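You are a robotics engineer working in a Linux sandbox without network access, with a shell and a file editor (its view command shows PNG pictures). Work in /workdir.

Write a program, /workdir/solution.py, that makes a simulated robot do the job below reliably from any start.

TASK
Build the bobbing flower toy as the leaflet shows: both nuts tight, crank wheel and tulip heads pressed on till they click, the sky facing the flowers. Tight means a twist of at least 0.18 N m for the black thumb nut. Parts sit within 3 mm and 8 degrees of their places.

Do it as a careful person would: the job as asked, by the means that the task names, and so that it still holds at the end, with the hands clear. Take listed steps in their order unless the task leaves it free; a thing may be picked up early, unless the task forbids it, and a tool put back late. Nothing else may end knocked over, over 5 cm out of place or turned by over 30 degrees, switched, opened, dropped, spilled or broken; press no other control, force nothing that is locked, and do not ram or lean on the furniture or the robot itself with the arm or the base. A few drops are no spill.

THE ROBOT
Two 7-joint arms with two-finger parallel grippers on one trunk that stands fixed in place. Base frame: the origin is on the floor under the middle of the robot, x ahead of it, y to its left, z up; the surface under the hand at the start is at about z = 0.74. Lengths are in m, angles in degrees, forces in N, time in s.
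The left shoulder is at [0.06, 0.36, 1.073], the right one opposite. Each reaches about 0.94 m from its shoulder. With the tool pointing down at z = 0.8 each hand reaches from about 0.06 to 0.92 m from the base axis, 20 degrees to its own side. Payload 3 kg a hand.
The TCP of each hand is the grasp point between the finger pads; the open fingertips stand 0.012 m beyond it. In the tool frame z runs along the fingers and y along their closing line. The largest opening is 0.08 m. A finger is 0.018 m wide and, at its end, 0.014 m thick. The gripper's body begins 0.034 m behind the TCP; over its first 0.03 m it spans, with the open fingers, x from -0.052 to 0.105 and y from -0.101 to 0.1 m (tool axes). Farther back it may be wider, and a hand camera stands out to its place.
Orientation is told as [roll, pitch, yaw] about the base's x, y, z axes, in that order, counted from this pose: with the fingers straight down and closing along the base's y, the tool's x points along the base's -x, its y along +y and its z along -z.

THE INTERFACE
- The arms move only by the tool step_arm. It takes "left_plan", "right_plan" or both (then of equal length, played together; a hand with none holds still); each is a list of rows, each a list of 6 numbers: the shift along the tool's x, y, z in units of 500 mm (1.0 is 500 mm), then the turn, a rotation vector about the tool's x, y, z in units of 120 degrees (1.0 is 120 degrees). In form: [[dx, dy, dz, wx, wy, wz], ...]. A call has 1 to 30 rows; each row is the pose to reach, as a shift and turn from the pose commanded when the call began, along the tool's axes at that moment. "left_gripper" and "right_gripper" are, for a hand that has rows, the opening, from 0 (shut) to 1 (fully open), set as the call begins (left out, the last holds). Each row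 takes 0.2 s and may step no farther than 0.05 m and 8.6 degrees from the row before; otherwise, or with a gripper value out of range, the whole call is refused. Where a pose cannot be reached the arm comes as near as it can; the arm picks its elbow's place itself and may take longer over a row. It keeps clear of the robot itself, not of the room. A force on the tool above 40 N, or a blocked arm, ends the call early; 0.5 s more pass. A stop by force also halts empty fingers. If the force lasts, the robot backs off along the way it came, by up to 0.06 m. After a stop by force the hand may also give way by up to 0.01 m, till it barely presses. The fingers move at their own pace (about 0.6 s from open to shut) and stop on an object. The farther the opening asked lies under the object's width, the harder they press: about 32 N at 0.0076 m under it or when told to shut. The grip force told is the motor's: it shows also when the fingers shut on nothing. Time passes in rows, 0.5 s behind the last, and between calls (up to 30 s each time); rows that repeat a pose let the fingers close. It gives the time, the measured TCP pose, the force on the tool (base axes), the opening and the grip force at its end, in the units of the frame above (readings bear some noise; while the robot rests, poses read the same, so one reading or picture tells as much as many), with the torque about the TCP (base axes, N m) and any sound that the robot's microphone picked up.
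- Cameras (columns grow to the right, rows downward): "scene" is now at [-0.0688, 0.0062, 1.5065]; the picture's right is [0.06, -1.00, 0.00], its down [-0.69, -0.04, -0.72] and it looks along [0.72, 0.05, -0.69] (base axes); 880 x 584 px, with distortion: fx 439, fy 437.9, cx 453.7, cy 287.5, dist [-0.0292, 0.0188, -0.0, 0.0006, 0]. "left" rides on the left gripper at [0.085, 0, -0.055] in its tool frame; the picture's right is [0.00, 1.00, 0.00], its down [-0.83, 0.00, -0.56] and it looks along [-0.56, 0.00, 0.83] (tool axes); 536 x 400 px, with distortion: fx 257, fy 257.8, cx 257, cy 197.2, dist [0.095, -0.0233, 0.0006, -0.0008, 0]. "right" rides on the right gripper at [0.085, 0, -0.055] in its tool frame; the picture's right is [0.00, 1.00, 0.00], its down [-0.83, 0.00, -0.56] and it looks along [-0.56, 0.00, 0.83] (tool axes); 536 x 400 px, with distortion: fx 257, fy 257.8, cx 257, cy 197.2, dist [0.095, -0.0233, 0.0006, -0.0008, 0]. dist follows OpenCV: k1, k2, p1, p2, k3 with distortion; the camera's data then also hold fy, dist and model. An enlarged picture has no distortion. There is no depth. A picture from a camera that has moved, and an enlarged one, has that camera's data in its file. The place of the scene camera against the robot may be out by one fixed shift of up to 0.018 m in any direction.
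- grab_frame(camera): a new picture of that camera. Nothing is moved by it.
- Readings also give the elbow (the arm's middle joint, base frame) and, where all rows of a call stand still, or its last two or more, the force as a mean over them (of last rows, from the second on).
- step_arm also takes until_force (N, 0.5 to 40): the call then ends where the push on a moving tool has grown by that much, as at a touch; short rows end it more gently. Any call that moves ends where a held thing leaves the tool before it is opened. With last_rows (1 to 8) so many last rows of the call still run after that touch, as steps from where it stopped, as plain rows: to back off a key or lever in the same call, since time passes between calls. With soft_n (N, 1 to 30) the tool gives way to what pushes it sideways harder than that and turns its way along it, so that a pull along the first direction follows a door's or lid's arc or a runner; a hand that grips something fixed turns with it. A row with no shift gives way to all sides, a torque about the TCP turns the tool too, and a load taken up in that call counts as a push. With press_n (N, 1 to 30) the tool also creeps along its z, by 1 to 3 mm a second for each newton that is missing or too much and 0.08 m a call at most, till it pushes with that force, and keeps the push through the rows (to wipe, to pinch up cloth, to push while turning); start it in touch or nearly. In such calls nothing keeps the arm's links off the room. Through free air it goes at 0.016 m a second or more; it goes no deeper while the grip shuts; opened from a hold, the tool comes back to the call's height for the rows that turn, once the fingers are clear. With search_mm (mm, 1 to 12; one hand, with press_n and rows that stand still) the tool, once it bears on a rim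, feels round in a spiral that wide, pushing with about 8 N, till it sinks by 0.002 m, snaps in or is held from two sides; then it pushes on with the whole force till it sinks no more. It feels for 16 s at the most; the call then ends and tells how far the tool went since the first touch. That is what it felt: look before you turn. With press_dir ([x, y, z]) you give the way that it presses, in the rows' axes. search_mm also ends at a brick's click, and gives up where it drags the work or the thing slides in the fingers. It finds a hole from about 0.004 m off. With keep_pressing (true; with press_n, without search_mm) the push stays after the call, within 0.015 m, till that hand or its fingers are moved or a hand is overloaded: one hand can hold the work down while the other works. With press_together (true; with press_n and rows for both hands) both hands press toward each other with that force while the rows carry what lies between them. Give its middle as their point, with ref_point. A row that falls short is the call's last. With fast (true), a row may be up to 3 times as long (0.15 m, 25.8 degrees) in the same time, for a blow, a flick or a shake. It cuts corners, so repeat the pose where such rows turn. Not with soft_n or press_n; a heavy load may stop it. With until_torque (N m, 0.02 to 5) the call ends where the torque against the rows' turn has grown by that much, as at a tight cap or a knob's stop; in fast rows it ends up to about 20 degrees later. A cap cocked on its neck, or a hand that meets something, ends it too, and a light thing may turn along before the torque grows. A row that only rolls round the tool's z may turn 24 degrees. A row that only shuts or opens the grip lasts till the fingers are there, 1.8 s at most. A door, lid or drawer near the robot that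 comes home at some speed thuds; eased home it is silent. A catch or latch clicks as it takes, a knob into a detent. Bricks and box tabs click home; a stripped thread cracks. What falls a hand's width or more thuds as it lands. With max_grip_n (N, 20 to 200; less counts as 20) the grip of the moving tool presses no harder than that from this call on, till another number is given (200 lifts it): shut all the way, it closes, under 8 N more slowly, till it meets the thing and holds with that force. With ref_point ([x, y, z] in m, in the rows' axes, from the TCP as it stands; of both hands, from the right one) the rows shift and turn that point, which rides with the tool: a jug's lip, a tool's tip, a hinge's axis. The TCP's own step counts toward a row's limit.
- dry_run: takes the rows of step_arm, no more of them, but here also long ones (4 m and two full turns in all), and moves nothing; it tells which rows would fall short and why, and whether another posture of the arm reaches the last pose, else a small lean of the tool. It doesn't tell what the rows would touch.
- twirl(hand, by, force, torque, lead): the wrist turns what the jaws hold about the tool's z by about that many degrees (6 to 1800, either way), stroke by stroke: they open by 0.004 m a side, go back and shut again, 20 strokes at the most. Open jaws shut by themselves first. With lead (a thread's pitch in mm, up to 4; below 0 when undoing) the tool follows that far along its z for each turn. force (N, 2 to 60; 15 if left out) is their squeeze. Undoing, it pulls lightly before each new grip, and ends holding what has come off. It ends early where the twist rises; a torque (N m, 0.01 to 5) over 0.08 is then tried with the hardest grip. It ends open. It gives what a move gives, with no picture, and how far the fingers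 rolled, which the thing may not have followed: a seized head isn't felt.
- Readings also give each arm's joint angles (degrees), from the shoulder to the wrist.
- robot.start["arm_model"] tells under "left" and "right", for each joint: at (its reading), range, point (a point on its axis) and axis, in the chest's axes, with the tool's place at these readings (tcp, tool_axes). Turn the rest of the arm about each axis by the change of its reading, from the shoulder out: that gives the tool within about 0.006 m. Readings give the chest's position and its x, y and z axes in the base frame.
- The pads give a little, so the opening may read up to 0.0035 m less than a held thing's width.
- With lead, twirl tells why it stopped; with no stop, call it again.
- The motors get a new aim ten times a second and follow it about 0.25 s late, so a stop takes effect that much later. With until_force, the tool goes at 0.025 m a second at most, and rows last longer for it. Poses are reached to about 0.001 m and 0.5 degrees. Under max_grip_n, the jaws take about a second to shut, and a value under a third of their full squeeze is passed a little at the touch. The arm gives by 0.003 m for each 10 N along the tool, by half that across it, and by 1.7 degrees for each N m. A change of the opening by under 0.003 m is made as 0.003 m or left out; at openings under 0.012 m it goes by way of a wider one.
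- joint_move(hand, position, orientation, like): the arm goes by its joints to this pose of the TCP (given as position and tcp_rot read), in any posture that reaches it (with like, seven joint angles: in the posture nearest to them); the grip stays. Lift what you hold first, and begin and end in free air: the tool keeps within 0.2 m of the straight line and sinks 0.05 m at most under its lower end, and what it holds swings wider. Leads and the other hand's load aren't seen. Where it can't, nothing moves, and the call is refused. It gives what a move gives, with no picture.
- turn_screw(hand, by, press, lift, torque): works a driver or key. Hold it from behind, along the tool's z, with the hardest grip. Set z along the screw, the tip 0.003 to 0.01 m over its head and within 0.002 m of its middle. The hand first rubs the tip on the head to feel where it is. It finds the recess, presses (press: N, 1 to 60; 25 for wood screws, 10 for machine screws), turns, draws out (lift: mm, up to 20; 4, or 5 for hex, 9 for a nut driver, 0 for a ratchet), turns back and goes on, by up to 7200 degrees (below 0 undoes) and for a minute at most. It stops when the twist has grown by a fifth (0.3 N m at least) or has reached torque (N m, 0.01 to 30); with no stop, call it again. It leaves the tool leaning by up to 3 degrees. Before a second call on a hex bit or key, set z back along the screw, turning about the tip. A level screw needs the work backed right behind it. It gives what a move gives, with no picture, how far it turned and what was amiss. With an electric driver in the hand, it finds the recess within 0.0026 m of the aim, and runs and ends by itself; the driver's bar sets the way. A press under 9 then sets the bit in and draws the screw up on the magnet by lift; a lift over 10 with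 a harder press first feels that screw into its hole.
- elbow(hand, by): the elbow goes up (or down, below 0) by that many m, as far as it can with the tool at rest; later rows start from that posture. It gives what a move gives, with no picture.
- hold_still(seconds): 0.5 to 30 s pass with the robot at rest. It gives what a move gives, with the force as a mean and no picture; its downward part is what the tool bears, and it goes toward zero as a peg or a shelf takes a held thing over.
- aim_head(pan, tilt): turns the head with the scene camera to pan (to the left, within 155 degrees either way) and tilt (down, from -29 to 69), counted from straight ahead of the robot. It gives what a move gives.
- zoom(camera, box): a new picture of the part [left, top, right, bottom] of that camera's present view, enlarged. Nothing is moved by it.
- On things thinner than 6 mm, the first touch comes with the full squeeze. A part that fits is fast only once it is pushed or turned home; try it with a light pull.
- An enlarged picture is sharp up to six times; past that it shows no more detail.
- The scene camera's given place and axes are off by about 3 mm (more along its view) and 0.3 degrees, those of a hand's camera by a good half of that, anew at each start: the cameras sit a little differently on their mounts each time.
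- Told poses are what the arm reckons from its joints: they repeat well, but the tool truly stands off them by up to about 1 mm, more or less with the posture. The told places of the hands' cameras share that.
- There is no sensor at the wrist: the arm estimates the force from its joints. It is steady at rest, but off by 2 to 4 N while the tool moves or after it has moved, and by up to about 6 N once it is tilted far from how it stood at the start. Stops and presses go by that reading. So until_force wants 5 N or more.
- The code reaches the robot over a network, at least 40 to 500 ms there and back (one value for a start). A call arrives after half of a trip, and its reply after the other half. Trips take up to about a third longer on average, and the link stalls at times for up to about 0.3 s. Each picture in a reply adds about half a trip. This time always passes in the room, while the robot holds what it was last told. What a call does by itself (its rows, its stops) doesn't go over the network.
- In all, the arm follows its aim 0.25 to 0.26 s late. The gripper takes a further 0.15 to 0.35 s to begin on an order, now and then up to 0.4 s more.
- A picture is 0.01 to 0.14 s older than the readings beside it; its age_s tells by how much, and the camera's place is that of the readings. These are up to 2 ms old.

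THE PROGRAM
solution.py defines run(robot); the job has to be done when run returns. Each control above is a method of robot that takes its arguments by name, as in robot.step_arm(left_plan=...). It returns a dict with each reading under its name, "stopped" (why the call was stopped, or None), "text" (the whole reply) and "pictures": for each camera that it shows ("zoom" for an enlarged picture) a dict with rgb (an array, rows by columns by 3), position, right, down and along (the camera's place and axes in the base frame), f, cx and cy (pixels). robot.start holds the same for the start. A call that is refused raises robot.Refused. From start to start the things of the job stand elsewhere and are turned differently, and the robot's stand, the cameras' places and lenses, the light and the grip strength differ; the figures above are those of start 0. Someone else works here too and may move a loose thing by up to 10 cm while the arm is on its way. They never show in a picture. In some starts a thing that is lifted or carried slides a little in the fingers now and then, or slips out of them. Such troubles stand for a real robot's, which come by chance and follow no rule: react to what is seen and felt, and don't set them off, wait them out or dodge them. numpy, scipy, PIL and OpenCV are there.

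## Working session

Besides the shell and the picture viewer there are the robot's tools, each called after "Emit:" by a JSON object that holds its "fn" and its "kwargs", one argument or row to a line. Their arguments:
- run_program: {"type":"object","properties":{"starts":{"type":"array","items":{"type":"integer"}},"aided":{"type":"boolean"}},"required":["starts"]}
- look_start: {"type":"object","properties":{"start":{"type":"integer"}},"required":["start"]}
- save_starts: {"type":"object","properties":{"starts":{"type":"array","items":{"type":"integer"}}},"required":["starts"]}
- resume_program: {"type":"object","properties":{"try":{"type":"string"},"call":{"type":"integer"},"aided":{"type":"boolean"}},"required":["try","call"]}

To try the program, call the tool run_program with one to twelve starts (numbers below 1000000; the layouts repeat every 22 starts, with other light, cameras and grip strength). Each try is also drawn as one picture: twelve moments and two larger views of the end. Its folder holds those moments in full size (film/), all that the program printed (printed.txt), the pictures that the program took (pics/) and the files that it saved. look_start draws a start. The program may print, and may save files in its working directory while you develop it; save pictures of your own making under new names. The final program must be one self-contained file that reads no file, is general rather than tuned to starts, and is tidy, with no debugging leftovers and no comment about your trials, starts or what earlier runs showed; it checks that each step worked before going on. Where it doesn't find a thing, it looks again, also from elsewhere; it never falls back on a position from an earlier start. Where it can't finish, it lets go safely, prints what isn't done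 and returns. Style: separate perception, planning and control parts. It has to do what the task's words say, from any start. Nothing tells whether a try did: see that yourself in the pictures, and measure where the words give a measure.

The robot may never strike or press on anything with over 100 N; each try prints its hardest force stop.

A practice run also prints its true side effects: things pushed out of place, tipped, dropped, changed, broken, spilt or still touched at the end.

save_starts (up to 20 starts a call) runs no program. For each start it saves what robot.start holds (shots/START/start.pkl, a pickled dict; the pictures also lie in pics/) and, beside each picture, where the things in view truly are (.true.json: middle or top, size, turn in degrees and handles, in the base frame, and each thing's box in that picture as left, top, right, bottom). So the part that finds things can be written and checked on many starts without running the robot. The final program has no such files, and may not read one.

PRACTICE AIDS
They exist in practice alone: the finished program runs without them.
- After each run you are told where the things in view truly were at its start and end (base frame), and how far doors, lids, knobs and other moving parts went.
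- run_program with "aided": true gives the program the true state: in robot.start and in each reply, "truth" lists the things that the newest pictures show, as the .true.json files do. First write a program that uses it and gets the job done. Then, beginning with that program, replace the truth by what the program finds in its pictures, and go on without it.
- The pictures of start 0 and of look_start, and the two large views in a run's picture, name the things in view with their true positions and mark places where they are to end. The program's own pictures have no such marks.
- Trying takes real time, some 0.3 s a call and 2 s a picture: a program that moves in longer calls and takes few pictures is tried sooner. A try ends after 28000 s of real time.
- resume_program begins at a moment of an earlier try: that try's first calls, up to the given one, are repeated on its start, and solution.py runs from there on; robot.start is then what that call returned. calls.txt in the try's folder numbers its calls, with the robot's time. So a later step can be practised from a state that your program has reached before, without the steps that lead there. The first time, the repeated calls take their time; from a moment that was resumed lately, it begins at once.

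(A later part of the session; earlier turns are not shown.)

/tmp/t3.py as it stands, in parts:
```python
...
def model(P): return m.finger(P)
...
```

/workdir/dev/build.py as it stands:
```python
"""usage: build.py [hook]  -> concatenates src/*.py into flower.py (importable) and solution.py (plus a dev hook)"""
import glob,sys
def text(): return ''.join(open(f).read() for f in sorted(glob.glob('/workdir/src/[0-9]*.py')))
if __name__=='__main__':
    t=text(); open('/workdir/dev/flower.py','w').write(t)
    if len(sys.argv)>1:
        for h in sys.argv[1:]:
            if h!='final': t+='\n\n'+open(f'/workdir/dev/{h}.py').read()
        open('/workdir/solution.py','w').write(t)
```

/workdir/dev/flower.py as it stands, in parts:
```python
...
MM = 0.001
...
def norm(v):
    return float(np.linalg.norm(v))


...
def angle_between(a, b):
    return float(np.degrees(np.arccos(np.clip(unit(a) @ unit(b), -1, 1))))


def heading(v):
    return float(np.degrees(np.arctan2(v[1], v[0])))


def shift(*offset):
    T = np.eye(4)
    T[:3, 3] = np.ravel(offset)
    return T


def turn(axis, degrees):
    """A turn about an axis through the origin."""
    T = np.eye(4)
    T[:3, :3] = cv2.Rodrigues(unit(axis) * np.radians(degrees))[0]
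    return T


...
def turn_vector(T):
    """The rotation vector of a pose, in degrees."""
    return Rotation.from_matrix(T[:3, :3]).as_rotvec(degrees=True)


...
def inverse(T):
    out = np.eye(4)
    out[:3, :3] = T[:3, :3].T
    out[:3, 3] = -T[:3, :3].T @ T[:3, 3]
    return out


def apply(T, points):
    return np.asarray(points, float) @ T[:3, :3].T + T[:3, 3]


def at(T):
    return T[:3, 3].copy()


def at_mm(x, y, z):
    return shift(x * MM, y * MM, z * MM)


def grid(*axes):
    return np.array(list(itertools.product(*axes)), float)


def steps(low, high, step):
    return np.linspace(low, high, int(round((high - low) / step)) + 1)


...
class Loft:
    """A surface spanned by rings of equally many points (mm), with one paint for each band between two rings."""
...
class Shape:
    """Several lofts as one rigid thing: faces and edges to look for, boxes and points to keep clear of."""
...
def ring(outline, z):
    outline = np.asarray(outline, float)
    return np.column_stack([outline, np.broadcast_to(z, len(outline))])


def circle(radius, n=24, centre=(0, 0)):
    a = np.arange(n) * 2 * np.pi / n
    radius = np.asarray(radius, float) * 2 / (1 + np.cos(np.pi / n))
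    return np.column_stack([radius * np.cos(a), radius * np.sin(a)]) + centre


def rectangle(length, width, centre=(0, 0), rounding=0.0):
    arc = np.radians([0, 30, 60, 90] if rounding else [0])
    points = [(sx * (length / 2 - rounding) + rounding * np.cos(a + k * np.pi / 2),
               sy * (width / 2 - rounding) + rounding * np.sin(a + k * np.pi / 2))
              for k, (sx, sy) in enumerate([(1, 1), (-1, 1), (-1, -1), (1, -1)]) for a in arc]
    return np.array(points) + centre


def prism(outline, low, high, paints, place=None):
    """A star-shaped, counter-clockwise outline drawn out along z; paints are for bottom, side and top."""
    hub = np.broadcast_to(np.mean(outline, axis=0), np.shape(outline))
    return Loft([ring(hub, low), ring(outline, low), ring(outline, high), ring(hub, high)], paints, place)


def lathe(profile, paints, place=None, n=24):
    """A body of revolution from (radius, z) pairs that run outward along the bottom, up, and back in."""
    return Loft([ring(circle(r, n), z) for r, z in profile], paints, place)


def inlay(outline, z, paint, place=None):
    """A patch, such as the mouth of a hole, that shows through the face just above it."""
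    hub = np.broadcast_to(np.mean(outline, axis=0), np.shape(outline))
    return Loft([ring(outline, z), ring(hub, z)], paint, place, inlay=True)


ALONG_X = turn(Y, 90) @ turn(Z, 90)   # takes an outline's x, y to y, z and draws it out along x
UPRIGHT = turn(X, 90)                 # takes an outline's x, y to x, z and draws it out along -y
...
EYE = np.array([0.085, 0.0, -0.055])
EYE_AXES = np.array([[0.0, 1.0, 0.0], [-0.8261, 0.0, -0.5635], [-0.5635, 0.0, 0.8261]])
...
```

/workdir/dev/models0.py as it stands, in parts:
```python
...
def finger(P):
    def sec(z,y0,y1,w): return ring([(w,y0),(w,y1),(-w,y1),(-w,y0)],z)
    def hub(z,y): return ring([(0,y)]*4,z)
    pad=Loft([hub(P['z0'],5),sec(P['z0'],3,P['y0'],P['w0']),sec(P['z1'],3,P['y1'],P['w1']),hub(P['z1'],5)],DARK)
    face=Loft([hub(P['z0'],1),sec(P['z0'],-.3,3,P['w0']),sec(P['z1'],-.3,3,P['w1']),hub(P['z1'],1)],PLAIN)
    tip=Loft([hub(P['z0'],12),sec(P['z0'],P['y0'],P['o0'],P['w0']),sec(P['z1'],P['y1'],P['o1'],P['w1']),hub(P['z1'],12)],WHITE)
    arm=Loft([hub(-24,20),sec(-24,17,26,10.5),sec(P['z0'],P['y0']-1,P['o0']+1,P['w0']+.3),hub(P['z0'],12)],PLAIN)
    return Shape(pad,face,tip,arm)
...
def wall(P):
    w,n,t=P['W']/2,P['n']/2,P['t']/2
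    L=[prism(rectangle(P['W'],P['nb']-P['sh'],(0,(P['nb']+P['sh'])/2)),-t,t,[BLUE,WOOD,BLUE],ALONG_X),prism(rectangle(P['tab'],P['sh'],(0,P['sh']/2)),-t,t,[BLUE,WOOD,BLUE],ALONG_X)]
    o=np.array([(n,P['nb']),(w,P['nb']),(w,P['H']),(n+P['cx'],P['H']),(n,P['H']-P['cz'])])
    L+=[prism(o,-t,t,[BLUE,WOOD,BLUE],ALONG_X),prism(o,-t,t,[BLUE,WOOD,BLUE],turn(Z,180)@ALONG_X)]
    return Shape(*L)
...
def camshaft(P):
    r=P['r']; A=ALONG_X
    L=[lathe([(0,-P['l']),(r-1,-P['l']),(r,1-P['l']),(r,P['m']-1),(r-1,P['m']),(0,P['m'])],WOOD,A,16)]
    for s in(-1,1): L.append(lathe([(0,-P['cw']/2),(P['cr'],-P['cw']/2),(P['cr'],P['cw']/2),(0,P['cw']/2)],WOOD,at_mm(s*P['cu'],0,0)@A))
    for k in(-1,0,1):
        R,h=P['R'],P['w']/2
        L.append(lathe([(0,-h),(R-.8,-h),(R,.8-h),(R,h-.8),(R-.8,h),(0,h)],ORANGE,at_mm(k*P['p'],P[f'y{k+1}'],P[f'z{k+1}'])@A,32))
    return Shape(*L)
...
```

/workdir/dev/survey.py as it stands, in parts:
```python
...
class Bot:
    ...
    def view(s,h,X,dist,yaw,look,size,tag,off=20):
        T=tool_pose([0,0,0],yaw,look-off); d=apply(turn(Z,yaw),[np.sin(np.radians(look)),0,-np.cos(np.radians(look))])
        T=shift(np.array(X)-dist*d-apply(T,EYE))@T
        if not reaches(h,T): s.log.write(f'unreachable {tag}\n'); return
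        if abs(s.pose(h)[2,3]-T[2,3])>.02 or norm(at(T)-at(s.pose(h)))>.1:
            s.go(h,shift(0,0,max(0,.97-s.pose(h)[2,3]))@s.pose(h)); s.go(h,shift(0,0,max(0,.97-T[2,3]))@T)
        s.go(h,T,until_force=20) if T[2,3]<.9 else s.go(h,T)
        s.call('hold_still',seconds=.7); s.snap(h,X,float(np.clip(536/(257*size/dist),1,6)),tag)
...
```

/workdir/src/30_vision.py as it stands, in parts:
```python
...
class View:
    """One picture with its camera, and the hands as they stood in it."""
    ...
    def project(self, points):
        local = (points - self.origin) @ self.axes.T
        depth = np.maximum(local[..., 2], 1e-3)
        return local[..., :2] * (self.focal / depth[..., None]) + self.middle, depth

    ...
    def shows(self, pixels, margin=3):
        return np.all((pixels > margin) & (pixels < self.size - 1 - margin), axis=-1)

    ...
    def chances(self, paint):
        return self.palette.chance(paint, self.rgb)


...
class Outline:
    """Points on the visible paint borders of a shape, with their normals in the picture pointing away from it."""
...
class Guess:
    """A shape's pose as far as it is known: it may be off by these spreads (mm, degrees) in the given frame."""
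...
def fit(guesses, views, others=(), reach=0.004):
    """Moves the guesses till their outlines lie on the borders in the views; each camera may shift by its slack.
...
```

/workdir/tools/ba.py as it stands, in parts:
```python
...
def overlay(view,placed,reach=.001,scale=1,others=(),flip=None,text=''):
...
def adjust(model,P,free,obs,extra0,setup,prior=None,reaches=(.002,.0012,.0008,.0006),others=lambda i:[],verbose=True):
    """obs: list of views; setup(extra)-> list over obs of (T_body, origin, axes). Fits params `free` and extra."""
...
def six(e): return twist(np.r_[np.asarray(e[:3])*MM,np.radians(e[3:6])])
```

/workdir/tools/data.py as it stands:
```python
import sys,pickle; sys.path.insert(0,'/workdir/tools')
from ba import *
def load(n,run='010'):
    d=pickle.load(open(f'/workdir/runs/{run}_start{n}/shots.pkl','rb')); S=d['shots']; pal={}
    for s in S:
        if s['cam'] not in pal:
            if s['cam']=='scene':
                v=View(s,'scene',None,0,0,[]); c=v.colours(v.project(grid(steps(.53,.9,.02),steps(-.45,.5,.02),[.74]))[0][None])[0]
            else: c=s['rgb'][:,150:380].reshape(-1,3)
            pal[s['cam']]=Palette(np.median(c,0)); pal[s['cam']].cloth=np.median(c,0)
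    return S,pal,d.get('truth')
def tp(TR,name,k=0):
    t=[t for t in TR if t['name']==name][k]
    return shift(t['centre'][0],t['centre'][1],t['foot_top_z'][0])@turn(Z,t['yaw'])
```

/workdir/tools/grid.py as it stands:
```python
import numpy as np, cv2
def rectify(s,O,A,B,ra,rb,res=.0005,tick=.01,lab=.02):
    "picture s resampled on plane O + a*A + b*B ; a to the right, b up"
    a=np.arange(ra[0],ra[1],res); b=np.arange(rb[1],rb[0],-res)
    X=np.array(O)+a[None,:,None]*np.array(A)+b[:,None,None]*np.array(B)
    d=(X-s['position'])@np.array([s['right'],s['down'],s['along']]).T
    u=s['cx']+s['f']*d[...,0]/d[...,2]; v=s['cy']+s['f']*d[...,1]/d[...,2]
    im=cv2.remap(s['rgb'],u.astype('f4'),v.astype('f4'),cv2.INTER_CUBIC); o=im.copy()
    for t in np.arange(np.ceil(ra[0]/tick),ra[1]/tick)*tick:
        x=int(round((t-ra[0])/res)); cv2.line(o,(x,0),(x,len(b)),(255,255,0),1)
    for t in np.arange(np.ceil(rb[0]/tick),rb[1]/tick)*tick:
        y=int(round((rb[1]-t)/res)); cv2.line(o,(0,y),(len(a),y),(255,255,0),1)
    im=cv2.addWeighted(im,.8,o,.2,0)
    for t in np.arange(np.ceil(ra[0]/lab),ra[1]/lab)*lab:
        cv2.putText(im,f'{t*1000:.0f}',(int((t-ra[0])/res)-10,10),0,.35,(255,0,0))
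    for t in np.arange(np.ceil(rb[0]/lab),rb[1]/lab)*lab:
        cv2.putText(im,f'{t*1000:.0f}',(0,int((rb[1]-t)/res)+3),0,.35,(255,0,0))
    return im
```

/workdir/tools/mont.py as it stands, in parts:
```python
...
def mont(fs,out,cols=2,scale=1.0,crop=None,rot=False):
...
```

```bash
cd /workdir && cat >> src/30_vision.py <<'EOF'


def scan(view, shape, poses, offsets, blur, known=(), keep=4):
    """The likeliest distinct placements among the poses shifted by the offsets; known things are blanked out."""
    spread = blur * view.focal / np.median(view.project(apply(poses[0], shape.middle) + offsets)[1])
    maps = np.zeros((PLAIN + 1, *view.rgb.shape[:2]), np.float32)
    for paint in np.unique(shape.paint):
        chance = view.chances(paint)
        for other, T in known:
            pixels, depth = view.project(apply(T, other.quads[other.paint == paint]))
            for quad in pixels[depth.min(axis=1) > 0.01].round().astype(np.int32):
                cv2.fillConvexPoly(chance, quad, 0.0)
        maps[paint] = cv2.GaussianBlur(chance, (0, 0), max(0.5 * spread, 0.6))

    def scores(outline, T, offsets, which):
        pixels = view.project(apply(T, outline.points[which]) + offsets[:, None])[0]
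        total = 0
        for side in (1, -1):
            probe = pixels - side * max(spread, 1.5) * outline.normal[which]
            column, row = np.moveaxis(np.clip(probe + 0.5, 0, view.size - 1).astype(int), -1, 0)
            total = total + side * maps[outline.own[which], row, column] * view.shows(pixels)
        return total.mean(axis=1)

    found = []
    for T in poses:
        outline = Outline(view, shape, T, count=70)
        if len(outline.points) < 12:
            continue
        rough = scores(outline, T, offsets, slice(None, None, 1 + len(outline.points) // 16))
        likely = offsets[np.argsort(-rough)[:400]]
        fine = scores(outline, T, likely, slice(None))
        found += [(fine[k], shift(likely[k]) @ T) for k in np.argsort(-fine)[:40]]
    best = []
    for score, T in sorted(found, key=lambda item: -item[0]):
        corners = apply(T, shape.corners)
        if all(np.linalg.norm(corners[:, None] - apply(B, shape.corners), axis=2).min(axis=1).max()
               > max(4 * blur, 0.5 * shape.radius * (shape.radius < 0.04)) for _, B in best):
            best.append((score, T))
            if len(best) == keep:
                break
    return best
EOF
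cat >> dev/models0.py <<'EOF'
def lobed(profile,paints,lobes,n):
    c=np.cos(lobes*np.arange(n)*2*np.pi/n)
    return Loft([ring(circle(r+a*c,n),z+b*c) for r,a,z,b in profile],paints)
def nut(P):
    R,a,b,H=P['R'],P['a'],P['b'],P['H']
    return Shape(lobed([(P['ri'],0,0,0),(P['ro'],0,0,0),(R-b,a,0,0),(R,a,P['bz'],0),(R,a,H-P['bz'],0),(R-b,a,H,0),(P['ro'],0,H,0),(P['ri'],0,H,0),(P['ri'],0,0,0)],[YELLOW,DARK,DARK,DARK,DARK,DARK,YELLOW,PLAIN],8,48))
nut.P=dict(R=13,a=.6,b=1.3,bz=1.5,H=16,ri=3.3,ro=5)
def tulip(P,paint=PURPLE):
    H=P['H']
    pr=[(0,0,0,0),(P['r0'],0,0,0),(P['r1'],0,3,0),(P['r2'],0,7,0),(P['r3'],0,12,0),(P['r4'],P['a4'],18,0),(P['r5'],P['a5'],H-8,P['b']/2),(P['r6'],P['a6'],H,P['b']),(P['r6']-2.2,P['a6'],H,P['b']),(9,0,P['fl'],0),(0,0,P['fl'],0)]
    return Shape(lobed(pr,paint,5,30),lathe([(P['pr'],P['fl']),(P['pr'],P['pz']-2),(P['pr']-1.5,P['pz']),(0,P['pz'])],DARK,n=12))
tulip.P=dict(H=32,r0=8,r1=12,r2=14.5,r3=16,r4=16,r5=14.5,r6=12,a4=.2,a5=.6,a6=1.1,b=2,fl=18,pr=4,pz=28)
def leaf(P):
    R,H=P['R'],P['H']
    L=[lathe([(P['b'],P['c']),(P['b']+P['c'],0),(R,0),(R,H-P['e']),(R-P['e'],H),(P['b']+P['c'],H),(P['b'],H-P['c']),(P['b'],P['c'])],[GREEN]*6+[DARK])]
    h=[(7,P['w0']),(11,P['w1']),(15,P['w2']),(19,P['w3']),(22,P['w4'])]
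    o=[(x,-y) for x,y in h]+[(P['L'],0)]+h[::-1]
    return Shape(*L,*[prism(o,0,P['t'],GREEN,turn(Z,a)) for a in(0,180)])
leaf.P=dict(R=9,H=15,b=4.3,c=1.2,e=.8,w0=5,w1=6.8,w2=7,w3=5.3,w4=2.8,L=24,t=3)
def toadstool(P):
    return Shape(lathe([(0,0),(P['p']-1,0),(P['p'],1),(P['p'],P['pz']),(P['s'],P['pz']),(P['s2'],P['cz']),(P['r0'],P['cz']),(P['r1'],P['cz']+3),(P['r2'],39),(P['r3'],43),(P['r4'],46),(P['r5'],47.5),(0,P['H'])],[WHITE]*5+[RED]*7))
toadstool.P=dict(p=4,pz=12,s=6,s2=6,cz=31,r0=16,r1=17,r2=15.5,r3=12,r4=8,r5=4,H=48)
def stem(P):
    L,c=P['L'],P['L']-P['d']
    return Shape(lathe([(0,0),(3,0),(4,1),(P['r'],L-P['e']),(P['r']-P['e'],L),(0,L)],GREEN,n=16),lathe([(0,c-P['t']),(P['R'],c-P['t']),(P['R'],c),(0,c)],GREEN,n=16))
stem.P=dict(L=122,d=40,r=4,e=1,R=7.5,t=3)
def crank(P):
    o=apply(turn(Z,22.5),ring(circle(1,8)/norm(circle(1,8)[0])*P['A']/2/np.cos(np.pi/8),0))[:,:2]
    return Shape(prism(o,0,P['t'],RED,ALONG_X),lathe([(P['kr'],P['t']),(P['kr'],P['kl']-1.2),(P['kr']-1.2,P['kl']),(0,P['kl'])],WOOD,at_mm(0,0,P['kz'])@ALONG_X,16))
crank.P=dict(A=48,t=21,kr=5.5,kl=43,kz=15)
def fence(P):
    t=3; L=[prism(rectangle(132,P['rl']-12,(0,(P['rl']+12)/2)),-t,t,WHITE,UPRIGHT),prism(rectangle(60,12,(0,6)),-t,t,WHITE,UPRIGHT)]
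    w=P['w']/2
    for k in range(-3,4): L.append(prism(np.array([(-w,20),(w,20),(w,P['sh']),(0,P['H']),(-w,P['sh'])])+(k*P['p'],0),-t,t,WHITE,UPRIGHT))
    return Shape(*L)
fence.P=dict(rl=29,w=12,sh=44,H=54,p=20)
def sky(P):
    w=P['W']/2; xs=np.linspace(1,-1,15); k=P['k']
    arc=np.column_stack([w*np.sin(xs*k)/np.sin(k),P['s']+(P['H']-P['s'])*(np.cos(xs*k)-np.cos(k))/(1-np.cos(k))])
    return Shape(prism(np.vstack([[(-w,90),(w,90)],arc]),-3,3,[WOOD,WOOD,AZURE],UPRIGHT),prism(rectangle(2*w,30,(0,75)),-3,3,[WOOD,WOOD,PLAIN],UPRIGHT),
        prism(rectangle(2*w,48,(0,36)),-3,3,[WOOD,WOOD,GREEN],UPRIGHT),prism(rectangle(90,12,(0,6)),-3,3,[WOOD,WOOD,GREEN],UPRIGHT),inlay(circle(P['sr'],24,(P['sx'],P['sz'])),3,YELLOW,UPRIGHT))
sky.P=dict(W=190,s=148,H=207,k=1.1,sr=21,sx=43,sz=155)
def block(P): return Shape(prism(rectangle(P['L'],P['W'],(P['x'],P['y']),P['r']),0,P['H'],WOOD))
def cradle(P):
    L=[prism(rectangle(P['L'],P['W'],(P['x'],0),3),0,P['H'],WOOD)]
    for u in(-1,1):
        for v in(-1,1): L.append(prism(rectangle(P['a'],P['b'],(P['x']+u*P['u'],v*P['v'])),0,P['T'],WOOD))
    return Shape(*L)
cradle.P=dict(L=180,W=46,H=8,x=0,a=10,b=15,u=80,v=13,T=44)
EOF
python dev/build.py; cat >> tools/data.py <<'EOF'
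import models0 as m
np.set_printoptions(suppress=True,linewidth=150,precision=2)
FING=m.finger(dict(m.finger.P,z0=-2.85,y0=9.43,y1=9.45,o0=14.44,o1=14.3,w0=9.15)); FOFF=at_mm(-.45,0,-2.4)
def fingers(K,o): return [(FING,K@FOFF@turn(Z,a)@shift(0,o/2,0)) for a in(0,180)]
def views(n,run='010'):
    S,pal,TR=load(n,run); mount={}; V=[]
    for s in S:
        h=s['cam']
        if h=='scene': v=View(s,h,pal[h],np.zeros(3),.015,[])
        else:
            K=s['tools'][h]; v=View(s,h,pal[h],np.zeros(3),.0003,[]); v.axes=EYE_AXES@K[:3,:3].T
            if h not in mount:
                v.origin=apply(K,EYE); sh=Shape(*[]) if 0 else None
                st=lambda f:[(T,apply(K,EYE+f*MM),v.axes) for _,T in fingers(K,s['openings'][h])]
                _,f=adjust(lambda P:FING,{},[],[v,v],np.zeros(3),st,reaches=(.006,.004,.002,.001,.0006),verbose=False); mount[h]=f*MM
            v.origin=apply(K,EYE+mount[h]); v.hands=fingers(K,s['openings'][h])
        v.tag=s['tag']; v.tools=s['tools']; V.append(v)
    return V,TR,mount
def place(sh,V,T0,yaws=(0,),half=.01,step=.002,spread=(10,10,.5,.2,.2,10),others=()):
    off=grid(steps(-half,half,step),steps(-half,half,step),[0])
    T=scan(V[0],sh,[T0@turn(Z,y) for y in yaws],off,step,keep=1)[0][1]
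    g=Guess(sh,T,shift(at(T)),spread); fit([g],V,others,.003); return g
def dims(model,free,groups,sig=(5,5,.7,.3,.3,5),P=None,reaches=(.002,.0015,.001,.0008),others=None):
    "groups: list of (views, T). every view may shift by .3mm"
    obs=[v for V,T in groups for v in V]; o0=[(v.origin.copy(),v.axes) for v in obs]; gi=[i for i,(V,T) in enumerate(groups) for v in V]; G=len(groups)
    def setup(e): return [(groups[g][1]@six(e[6*g:6*g+6]),o+e[6*G+3*i:6*G+3*i+3]*MM,a) for i,(g,(o,a)) in enumerate(zip(gi,o0))]
    s=np.r_[np.tile(sig,G),np.full(3*len(obs),.3)]
    P,e=adjust(model,P or model.P,free,obs,np.zeros(len(s)),setup,prior=lambda e:e/s*2,reaches=reaches,others=(lambda i:others[gi[i]]) if others else (lambda i:[]))
    ims=[overlay(v,[(model(P),st[0])],others=others[gi[i]] if others else ()) for i,(v,st) in enumerate(zip(obs,setup(e)))]
    for v,(o,a) in zip(obs,o0): v.origin=o
    return P,[groups[g][1]@six(e[6*g:6*g+6]) for g in range(G)],ims
EOF
cat > /tmp/t4.py <<'EOF'
import sys; sys.path.insert(0,'/workdir/tools')
from data import *
import time
D={n:views(n) for n in (1,5,8)}
print({n:{h:v*1000 for h,v in D[n][2].items()} for n in D})
tag=lambda n,t:[v for v in D[n][0] if v.tag==t]
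out=[]
t=time.time()
P,Ts,ims=dims(m.deck,['W','r','hr','tu','tv','R','T','b','c','p'],[(tag(n,'deck'),tp(D[n][1],'green deck')) for n in D]); out.append(ims[1])
print(time.time()-t)
G=[]
for n in D:
    for k in(0,1): G.append((tag(n,'wall'),tp(D[n][1],'blue side wall',k)))
W=m.wall(m.wall.P)
P,Ts,ims=dims(m.wall,['n','t','nb','cx','cz','H'],G,sig=(2,2,.7,1,1,2),others=[[(W,G[i^1][1]),(m.block(dict(L=100,W=80,x=0,y=0,r=3,H=12)),G[i][1])] for i in range(len(G))]); out.append(ims[1])
print([turn_vector(T)[:2] for T in Ts])
G=[(tag(n,'nut'),place(m.nut(m.nut.P),tag(n,'nut'),tp([t for t in D[n][1]][::-1],'black thumb nut'),range(0,45,9),.002,.001).pose) for n in D]
P,Ts,ims=dims(m.nut,['R','a','b','bz','ri','ro'],G); out.append(ims[1])
G=[(tag(n,'leaf'),tp(D[n][1][::-1],'leaf pair')) for n in D]
P,Ts,ims=dims(m.leaf,['R','b','c','e','w0','w1','w2','w3','w4','L','t'],G); out.append(ims[1])
G=[(tag(n,'toadstool'),tp(D[n][1],'red toadstool')) for n in D]
P,Ts,ims=dims(m.toadstool,['s','s2','cz','r0','r1','r2','r3','r4','r5','H'],G,sig=(2,2,.5,1,1,.1),others=[[(m.block(dict(L=100,W=40,x=0,y=0,r=3,H=12)),g[1])] for g in G]); out.append(ims[0])
for name,L in(('long',146),('medium',122),('short',100)):
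    G=[(tag(n,'stems'),tp(D[n][1],name+' green stem')) for n in D]
    P,Ts,ims=dims(m.stem,['d','r','R','t','L'],G,P=dict(m.stem.P,L=L,d=45),sig=(1,1,.3,1,1,.1),reaches=(.006,.004,.002,.001,.001),others=[[(m.block(dict(L=100,W=40,x=0,y=0,r=3,H=24)),g[1])] for g in G])
out.append(ims[0])
mont(out,'/workdir/pics/a.png',3)
EOF
rm -f pics/a.png; time python /tmp/t4.py
```

```text
{1: {'left': array([1.08, 1.28, 0.09]), 'right': array([0.58, 0.18, 0.6 ])}, 5: {'left': array([-2.87,  2.61,  0.62]), 'right': array([0.99, 1.45, 1.13])}, 8: {'left': array([ 0.47,  0.55, -0.67]), 'right': array([-0.51,  0.51,  2.4 ])}}
n 4740 median |r| 0.45 {'W': 55.85, 'r': 4.68, 'hr': 3.25, 'tu': 92.33, 'tv': 20.02, 'R': 9.03, 'T': 26.19, 'b': 4.15, 'c': 1.89, 'p': 52.3}
13.261805057525635
n 3022 median |r| 0.54 {'n': 11.05, 't': 11.82, 'nb': 47.39, 'cx': 3.01, 'cz': 5.22, 'H': 85.03}
[array([0.02, 0.06]), array([ 0.29, -0.06]), array([0.03, 0.18]), array([-0.14,  0.06]), array([0.19, 0.16]), array([0.25, 0.09])]
n 1565 median |r| 0.45 {'R': 13.1, 'a': 0.71, 'b': 1.55, 'bz': 1.5, 'ri': 3.3, 'ro': 4.88}
n 1513 median |r| 0.45 {'R': 8.87, 'b': 2.35, 'c': 4.78, 'e': 0.74, 'w0': 5.58, 'w1': 6.94, 'w2': 6.98, 'w3': 5.57, 'w4': 3.3, 'L': 24.24, 't': 3.58}
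n 2255 median |r| 0.35 {'s': 7.11, 's2': 7.28, 'cz': 29.66, 'r0': 13.96, 'r1': 17.28, 'r2': 16.12, 'r3': 12.68, 'r4': 10.02, 'r5': 4.0, 'H': 48.0}
n 2129 median |r| 0.47 {'d': 44.37, 'r': 3.84, 'R': 7.27, 't': 3.08, 'L': 146.4}
n 1836 median |r| 0.31 {'d': 44.37, 'r': 3.83, 'R': 7.25, 't': 3.04, 'L': 122.48}
n 1368 median |r| 0.32 {'d': 44.31, 'r': 3.79, 'R': 7.25, 't': 3.0, 'L': 100.65}
real	1m4.959s
user	1m10.461s
sys	0m0.673s
```

View /workdir/pics/a.png

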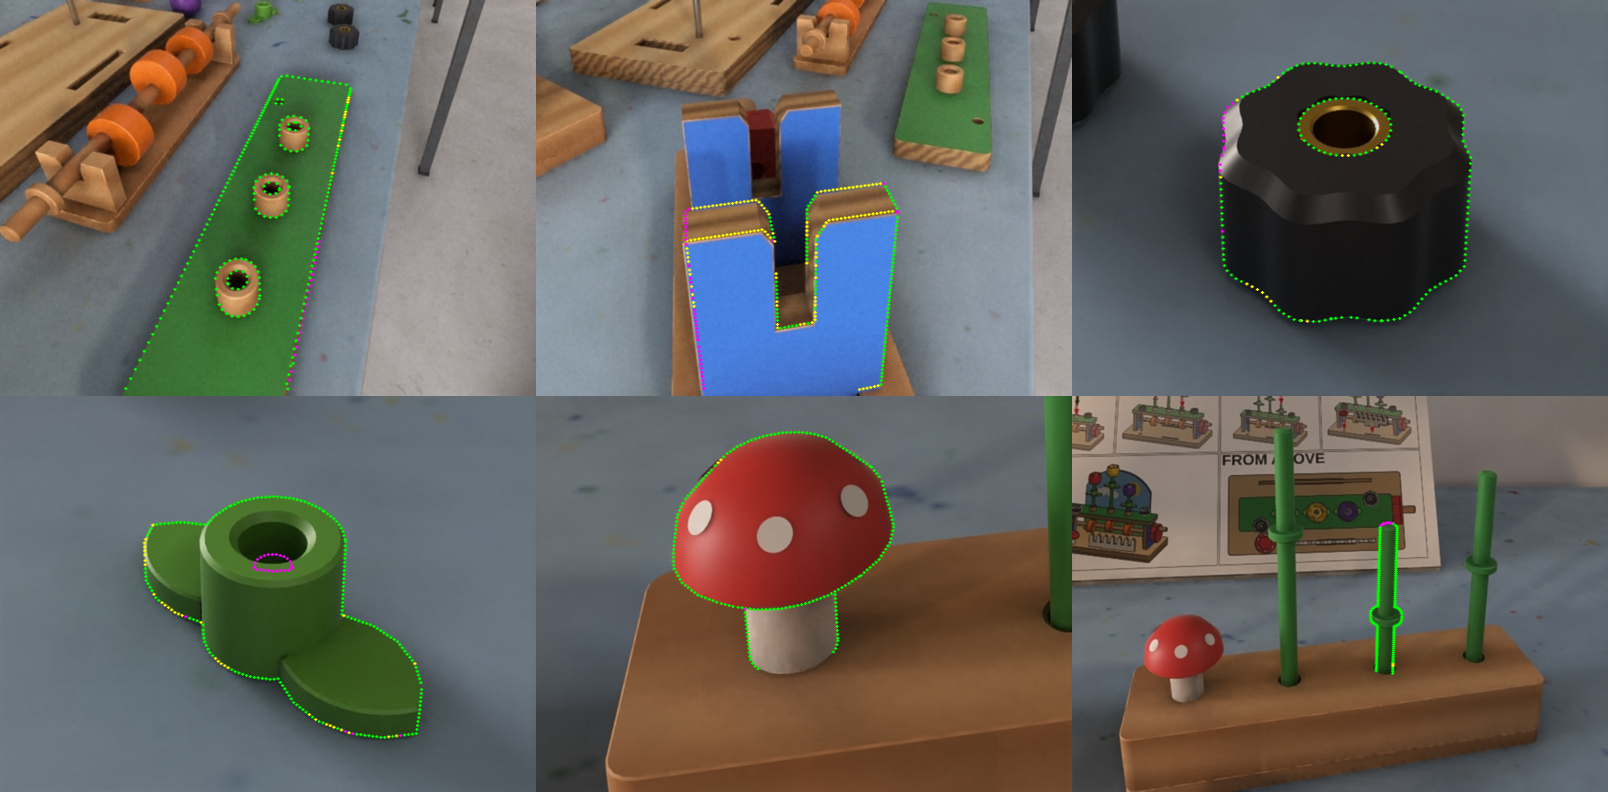

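```bash
cd /workdir && cat > /tmp/t5.py <<'EOF'
import sys; sys.path.insert(0,'/workdir/tools')
from data import *
from grid import rectify
V,TR,mt=views(5)
tag=lambda t:[v for v in V if v.tag==t]
def rect(v,T,z,ra,rb,res=.0005,A=0,B=1):
    s=dict(rgb=np.clip(v.rgb*1.3,0,255).astype('u1'),position=v.origin,right=v.axes[0],down=v.axes[1],along=v.axes[2],f=v.focal,cx=v.middle[0],cy=v.middle[1])
    O=at(T).copy(); 
    if B==1: O[2]=z
    return Image.fromarray(rectify(s,O,T[:3,A],T[:3,B],ra,rb,res))
C=shift([t['centre'] for t in TR if t['name']=='camshaft'][0])
v=tag('camshaft')[0]
ims=[rect(tag('wall')[0],tp(TR,'blue side wall',1),.76,(-.13,.13),(-.07,.07)),
rect(tag('sky')[2],tp(TR,'white fence'),.76,(-.13,.13),(-.05,.10)),
rect(tag('stems')[2],tp(TR,'long green stem'),.772,(-.11,.15),(-.07,.07)),
rect(tag('sky')[0],tp(TR,'sky board'),0,(-.13,.13),(.08,.225),B=2)]
cs=m.camshaft(m.camshaft.P); T0=C.copy(); T0[2,3]=.771
off=grid(steps(-.008,.008,.002),steps(-.008,.008,.002),[0])
T=scan(v,cs,[T0@turn(Z,y) for y in range(-105,-75,2)],off,.002,keep=1)[0][1]
g=Guess(cs,T,T,(5,5,3,30,1,5)); fit([g],tag('camshaft'),(),.005); print(at(g.pose),turn_vector(g.pose),g.support)
P,Ts,im=dims(m.camshaft,['r','l','m','cw','cr','cu','R','w','p','y0','z0','y1','z1','y2','z2'],[(tag('camshaft')+tag('deck'),g.pose)],sig=(2,2,2,.01,1,1),reaches=(.004,.003,.002,.001,.001))
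print(at(Ts[0]),turn_vector(Ts[0]))
K=shift(at(Ts[0]))@turn(Z,heading(Ts[0][:3,0]))
ims+=[rect(v,K,.748,(-.13,.13),(-.07,.07)),rect(v,K,.78,(-.13,.13),(-.07,.07)),im[0].crop((0,50,536,350)),im[1].crop((0,50,536,350))]
mont(ims,'/workdir/pics/a.png',3)
EOF
rm -f pics/a.png; time python /tmp/t5.py
```

```text
[0.68 0.08 0.77] [ 13.67 -13.07 -88.  ] 0.6729857819905213
n 1980 median |r| 0.44 {'r': 4.93, 'l': 126.21, 'm': 140.39, 'cw': 4.24, 'cr': 8.62, 'cu': 105.44, 'R': 16.83, 'w': 16.27, 'p': 51.92, 'y0': -5.01, 'z0': -1.1, 'y1': 1.35, 'z1': 4.84, 'y2': 3.19, 'z2': -3.63}
[0.68 0.08 0.77] [ 13.49 -13.26 -88.05]
real	0m11.359s
user	0m11.607s
sys	0m0.382s
```

View /workdir/pics/a.png

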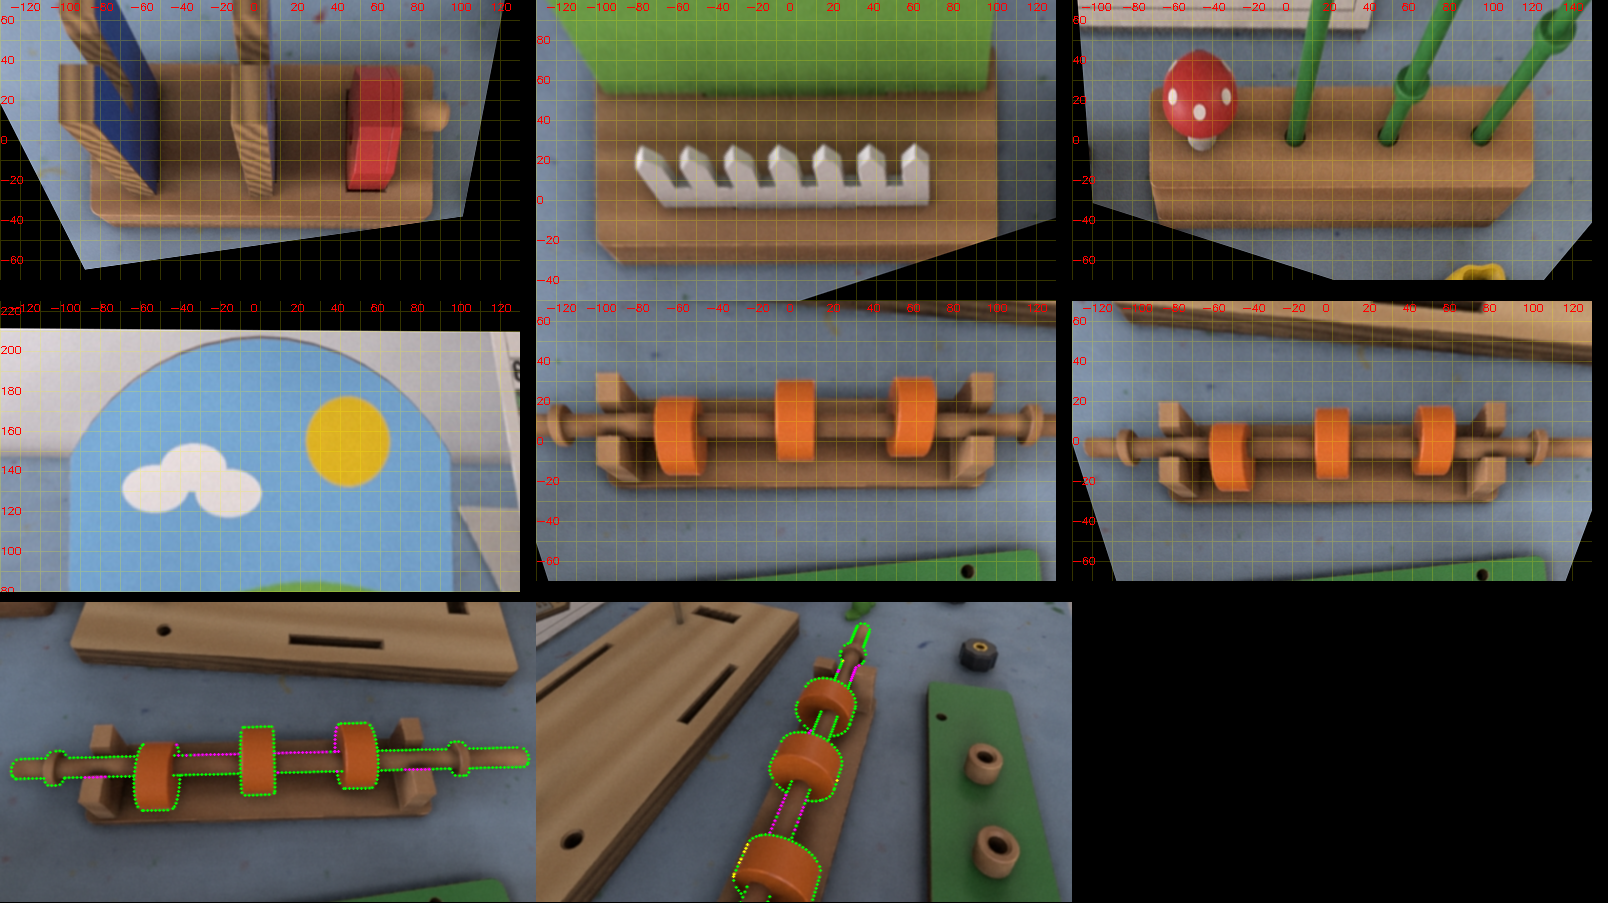

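```bash
cd /workdir && cat > /tmp/t6.py <<'EOF'
import sys; sys.path.insert(0,'/workdir/tools')
from data import *
D={n:views(n) for n in (1,5,8)}
tag=lambda n,t:[v for v in D[n][0] if v.tag==t]
out=[]
G=[]
for n in D:
    T0=shift([t['centre'] for t in D[n][1] if t['name']=='camshaft'][0]); T0[2,3]=.771
    g=place(m.camshaft(dict(m.camshaft.P,R=17)),tag(n,'camshaft'),T0,range(-105,-75,2),.008,spread=(5,5,3,10,1,5)); G.append((tag(n,'camshaft')+tag(n,'deck'),g.pose))
P,Ts,ims=dims(m.camshaft,['r','l','m','cw','cr','cu','R','w','p'],G,sig=(2,2,2,10,1,1),P=dict(m.camshaft.P,R=17),reaches=(.003,.002,.001,.001))
print([(round(T[2,3],4),round(angle_between(T[:3,2],Z),1)) for T in Ts])
CS=m.camshaft(P)
G=[(g[0],shift(T[0,3],T[1,3],.74)@turn(Z,heading(T[:3,0]))) for g,T in zip(G,Ts)]
P,T2,ims=dims(m.cradle,['L','W','H','a','b','u','v','T'],G,sig=(2,.5,.3,.1,.1,.3),reaches=(.003,.002,.001,.001),others=[[(CS,T)] for T in Ts]); out.append(ims[1])
print([at(inverse(a)@b)*1000 for a,b in zip(T2,Ts)])
W=m.wall(m.wall.P); RK=m.block(dict(L=172,W=76,x=0,y=0,r=4,H=20))
R=[at_mm(0,0,-8)@tp(D[n][1],'blue side wall',1) for n in D]
G=[(tag(n,'wall'),r@at_mm(47.5,0,32)) for n,r in zip(D,R)]
P,Ts,ims=dims(m.crank,['A','t','kr','kl','kz'],G,sig=(2,1,2,1,1,1),reaches=(.003,.002,.001,.001),others=[[(RK,r),(W,r@at_mm(0,0,8)),(W,r@at_mm(-58,0,8))] for r in R]); out.append(ims[2])
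print([at(inverse(a)@b)*1000 for a,b in zip(R,Ts)])
G=[(tag(n,'fence'),tp(D[n][1],'white fence')) for n in D]
SR=m.block(dict(L=200,W=100,x=0,y=28,r=4,H=12))
P,Ts,ims=dims(m.fence,['rl','w','sh','H','p'],G,sig=(2,2,.5,3,.3,1),others=[[(SR,g[1])] for g in G]); out.append(ims[1]); print([turn_vector(turn(Z,-heading(T[:3,0]))@T) for T in Ts])
F=Ts
G=[(tag(n,'sky'),shift(at(T))@turn(Z,heading(T[:3,0]))@at_mm(0,56,0)@turn(X,-3.5)) for n,T in zip(D,Ts)]
P,Ts,ims=dims(m.sky,['W','s','H','k','sr','sx','sz'],G,sig=(2,2,.5,3,.3,1),reaches=(.004,.003,.002,.001,.001),others=[[(SR,g)] for g in F]); out.append(ims[1]); print([(at(inverse(a)@T)*1000,turn_vector(turn(Z,-heading(T[:3,0]))@T)) for a,T in zip(F,Ts)])
G=[(tag(n,'sky'),at_mm(0,0,-8)@shift(at(T))@turn(Z,heading(T[:3,0]))) for n,T in zip(D,F)]
P,Ts,ims=dims(m.block,['L','W','y','H'],G,P=dict(L=200,W=100,x=0,y=28,r=4,H=20),sig=(.5,.3,.3,.1,.1,.3),reaches=(.004,.003,.002,.001),others=[[(m.sky(P),T),(m.fence(m.fence.P),f)] for T,f in zip(Ts,F)])
G=[(tag(n,'stems'),at_mm(0,0,-8)@tp(D[n][1],'long green stem')) for n in D]
P,Ts,ims=dims(m.block,['L','W','x','H'],G,P=dict(L=190,W=50,x=23,y=0,r=4,H=32),sig=(.5,.5,.3,.1,.1,.3),reaches=(.003,.002,.001))
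G=[]
for n in D:
  for paint in(PURPLE,RED,YELLOW):
    V=tag(n,'tulips'); sh=m.tulip(m.tulip.P,paint)
    T=scan(V[0],sh,[shift(.79,-.23,.74)],grid(steps(-.07,.04,.003),steps(-.14,.14,.003),[0]),.003,keep=1)[0][1]
    gs=[Guess(sh,T@turn(Z,y),shift(at(T)),(5,5,.3,.1,.1,15)) for y in(0,24,48)]
    for g in gs: fit([g],V,(),.003)
    g=max(gs,key=lambda g:g.support); print(n,paint,at(g.pose),g.support)
    if paint==PURPLE: G.append((V,g.pose))
import pickle
S=pickle.load(open('/workdir/runs/011_start0/shots.pkl','rb'))['shots']; S5=pickle.load(open('/workdir/runs/005_start0/shots.pkl','rb'))
V0,_,mt=views(0,'011'); vs=[V0[9]]
for i in(55,62):
    s=S5[i]; p,Rm=s['pose']; v=View(s,'right',V0[9].palette,np.zeros(3),.001,[]); v.origin=p+Rm@(EYE+mt['right']); v.axes=EYE_AXES@Rm.T; vs.append(v)
sh=m.tulip(m.tulip.P); T=shift(.809,-.167,.74)
gs=[Guess(sh,T@turn(Z,y),shift(at(T)),(5,5,.3,.1,.1,15)) for y in(0,24,48)]
for g in gs: fit([g],vs,(),.004)
G.append((vs,max(gs,key=lambda g:g.support).pose))
P,Ts,ims=dims(m.tulip,[k for k in m.tulip.P if k!='fl'],G,sig=(3,3,.3,.1,.1,10),reaches=(.003,.002,.002,.001,.001)); out+=ims[-3:]+ims[:2]
mont(out,'/workdir/pics/a.png',3)
EOF
rm -f pics/a.png; time python /tmp/t6.py
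```

```text
n 5506 median |r| 0.43 {'r': 4.96, 'l': 126.5, 'm': 140.49, 'cw': 4.32, 'cr': 8.7, 'cu': 105.58, 'R': 16.86, 'w': 16.29, 'p': 51.99}
[(np.float64(0.7729), 0.2), (np.float64(0.7724), 0.6), (np.float64(0.7732), 0.7)]
n 4163 median |r| 0.45 {'L': 188.39, 'W': 42.94, 'H': 9.15, 'a': 9.61, 'b': 13.44, 'u': 81.99, 'v': 13.16, 'T': 40.73}
[array([-0.13, -0.12, 32.63]), array([-0.12, -0.53, 33.12]), array([-0.16, -0.11, 32.82])]
n 1030 median |r| 0.45 {'A': 49.38, 't': 17.82, 'kr': 5.96, 'kl': 39.6, 'kz': 14.42}
[array([43.99,  0.1 , 31.24]), array([44.11,  0.18, 28.03]), array([43.85, -0.74, 32.12])]
n 1932 median |r| 0.27 {'rl': 28.21, 'w': 11.98, 'sh': 44.5, 'H': 52.53, 'p': 20.01}
[array([ 0.36, -0.04,  0.  ]), array([ 0.13,  0.04, -0.  ]), array([ 0.41, -0.04,  0.  ])]
n 1329 median |r| 0.52 {'W': 189.39, 's': 148.77, 'H': 205.75, 'k': 1.08, 'sr': 21.08, 'sx': 43.69, 'sz': 155.05}
[(array([ 0.16, 54.96, -0.17]), array([-3.8 , -0.02, -0.  ])), (array([ 0.32, 55.6 , -0.39]), array([-3.84, -0.04, -0.  ])), (array([ 0.11, 55.28, -0.38]), array([-3.74,  0.  ,  0.  ]))]
n 2059 median |r| 0.22 {'L': 199.35, 'W': 99.04, 'y': 27.14, 'H': 22.32}
n 3459 median |r| 0.25 {'L': 190.01, 'W': 49.38, 'x': 23.73, 'H': 34.18}
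1 8 [ 0.75 -0.14  0.74] 0.5871212121212122
1 6 [ 0.75 -0.22  0.74] 0.4811594202898551
1 7 [ 0.74 -0.28  0.74] 0.38661710037174724
5 8 [ 0.75 -0.17  0.74] 0.6038961038961039
5 6 [ 0.74 -0.24  0.74] 0.5193798449612403
5 7 [ 0.77 -0.3   0.74] 0.45652173913043476
8 8 [ 0.75 -0.17  0.74] 0.601823708206687
8 6 [ 0.74 -0.26  0.74] 0.4551971326164875
8 7 [ 0.77 -0.34  0.74] 0.7011494252873564
n 1397 median |r| 1.23 {'H': 31.46, 'r0': 9.25, 'r1': 12.95, 'r2': 15.38, 'r3': 16.74, 'r4': 16.49, 'r5': 15.84, 'r6': 13.08, 'a4': -0.45, 'a5': -0.74, 'a6': -0.92, 'b': 0.68, 'pr': 4.38, 'pz': 28.93}
real	1m39.506s
user	1m45.696s
sys	0m0.992s
```

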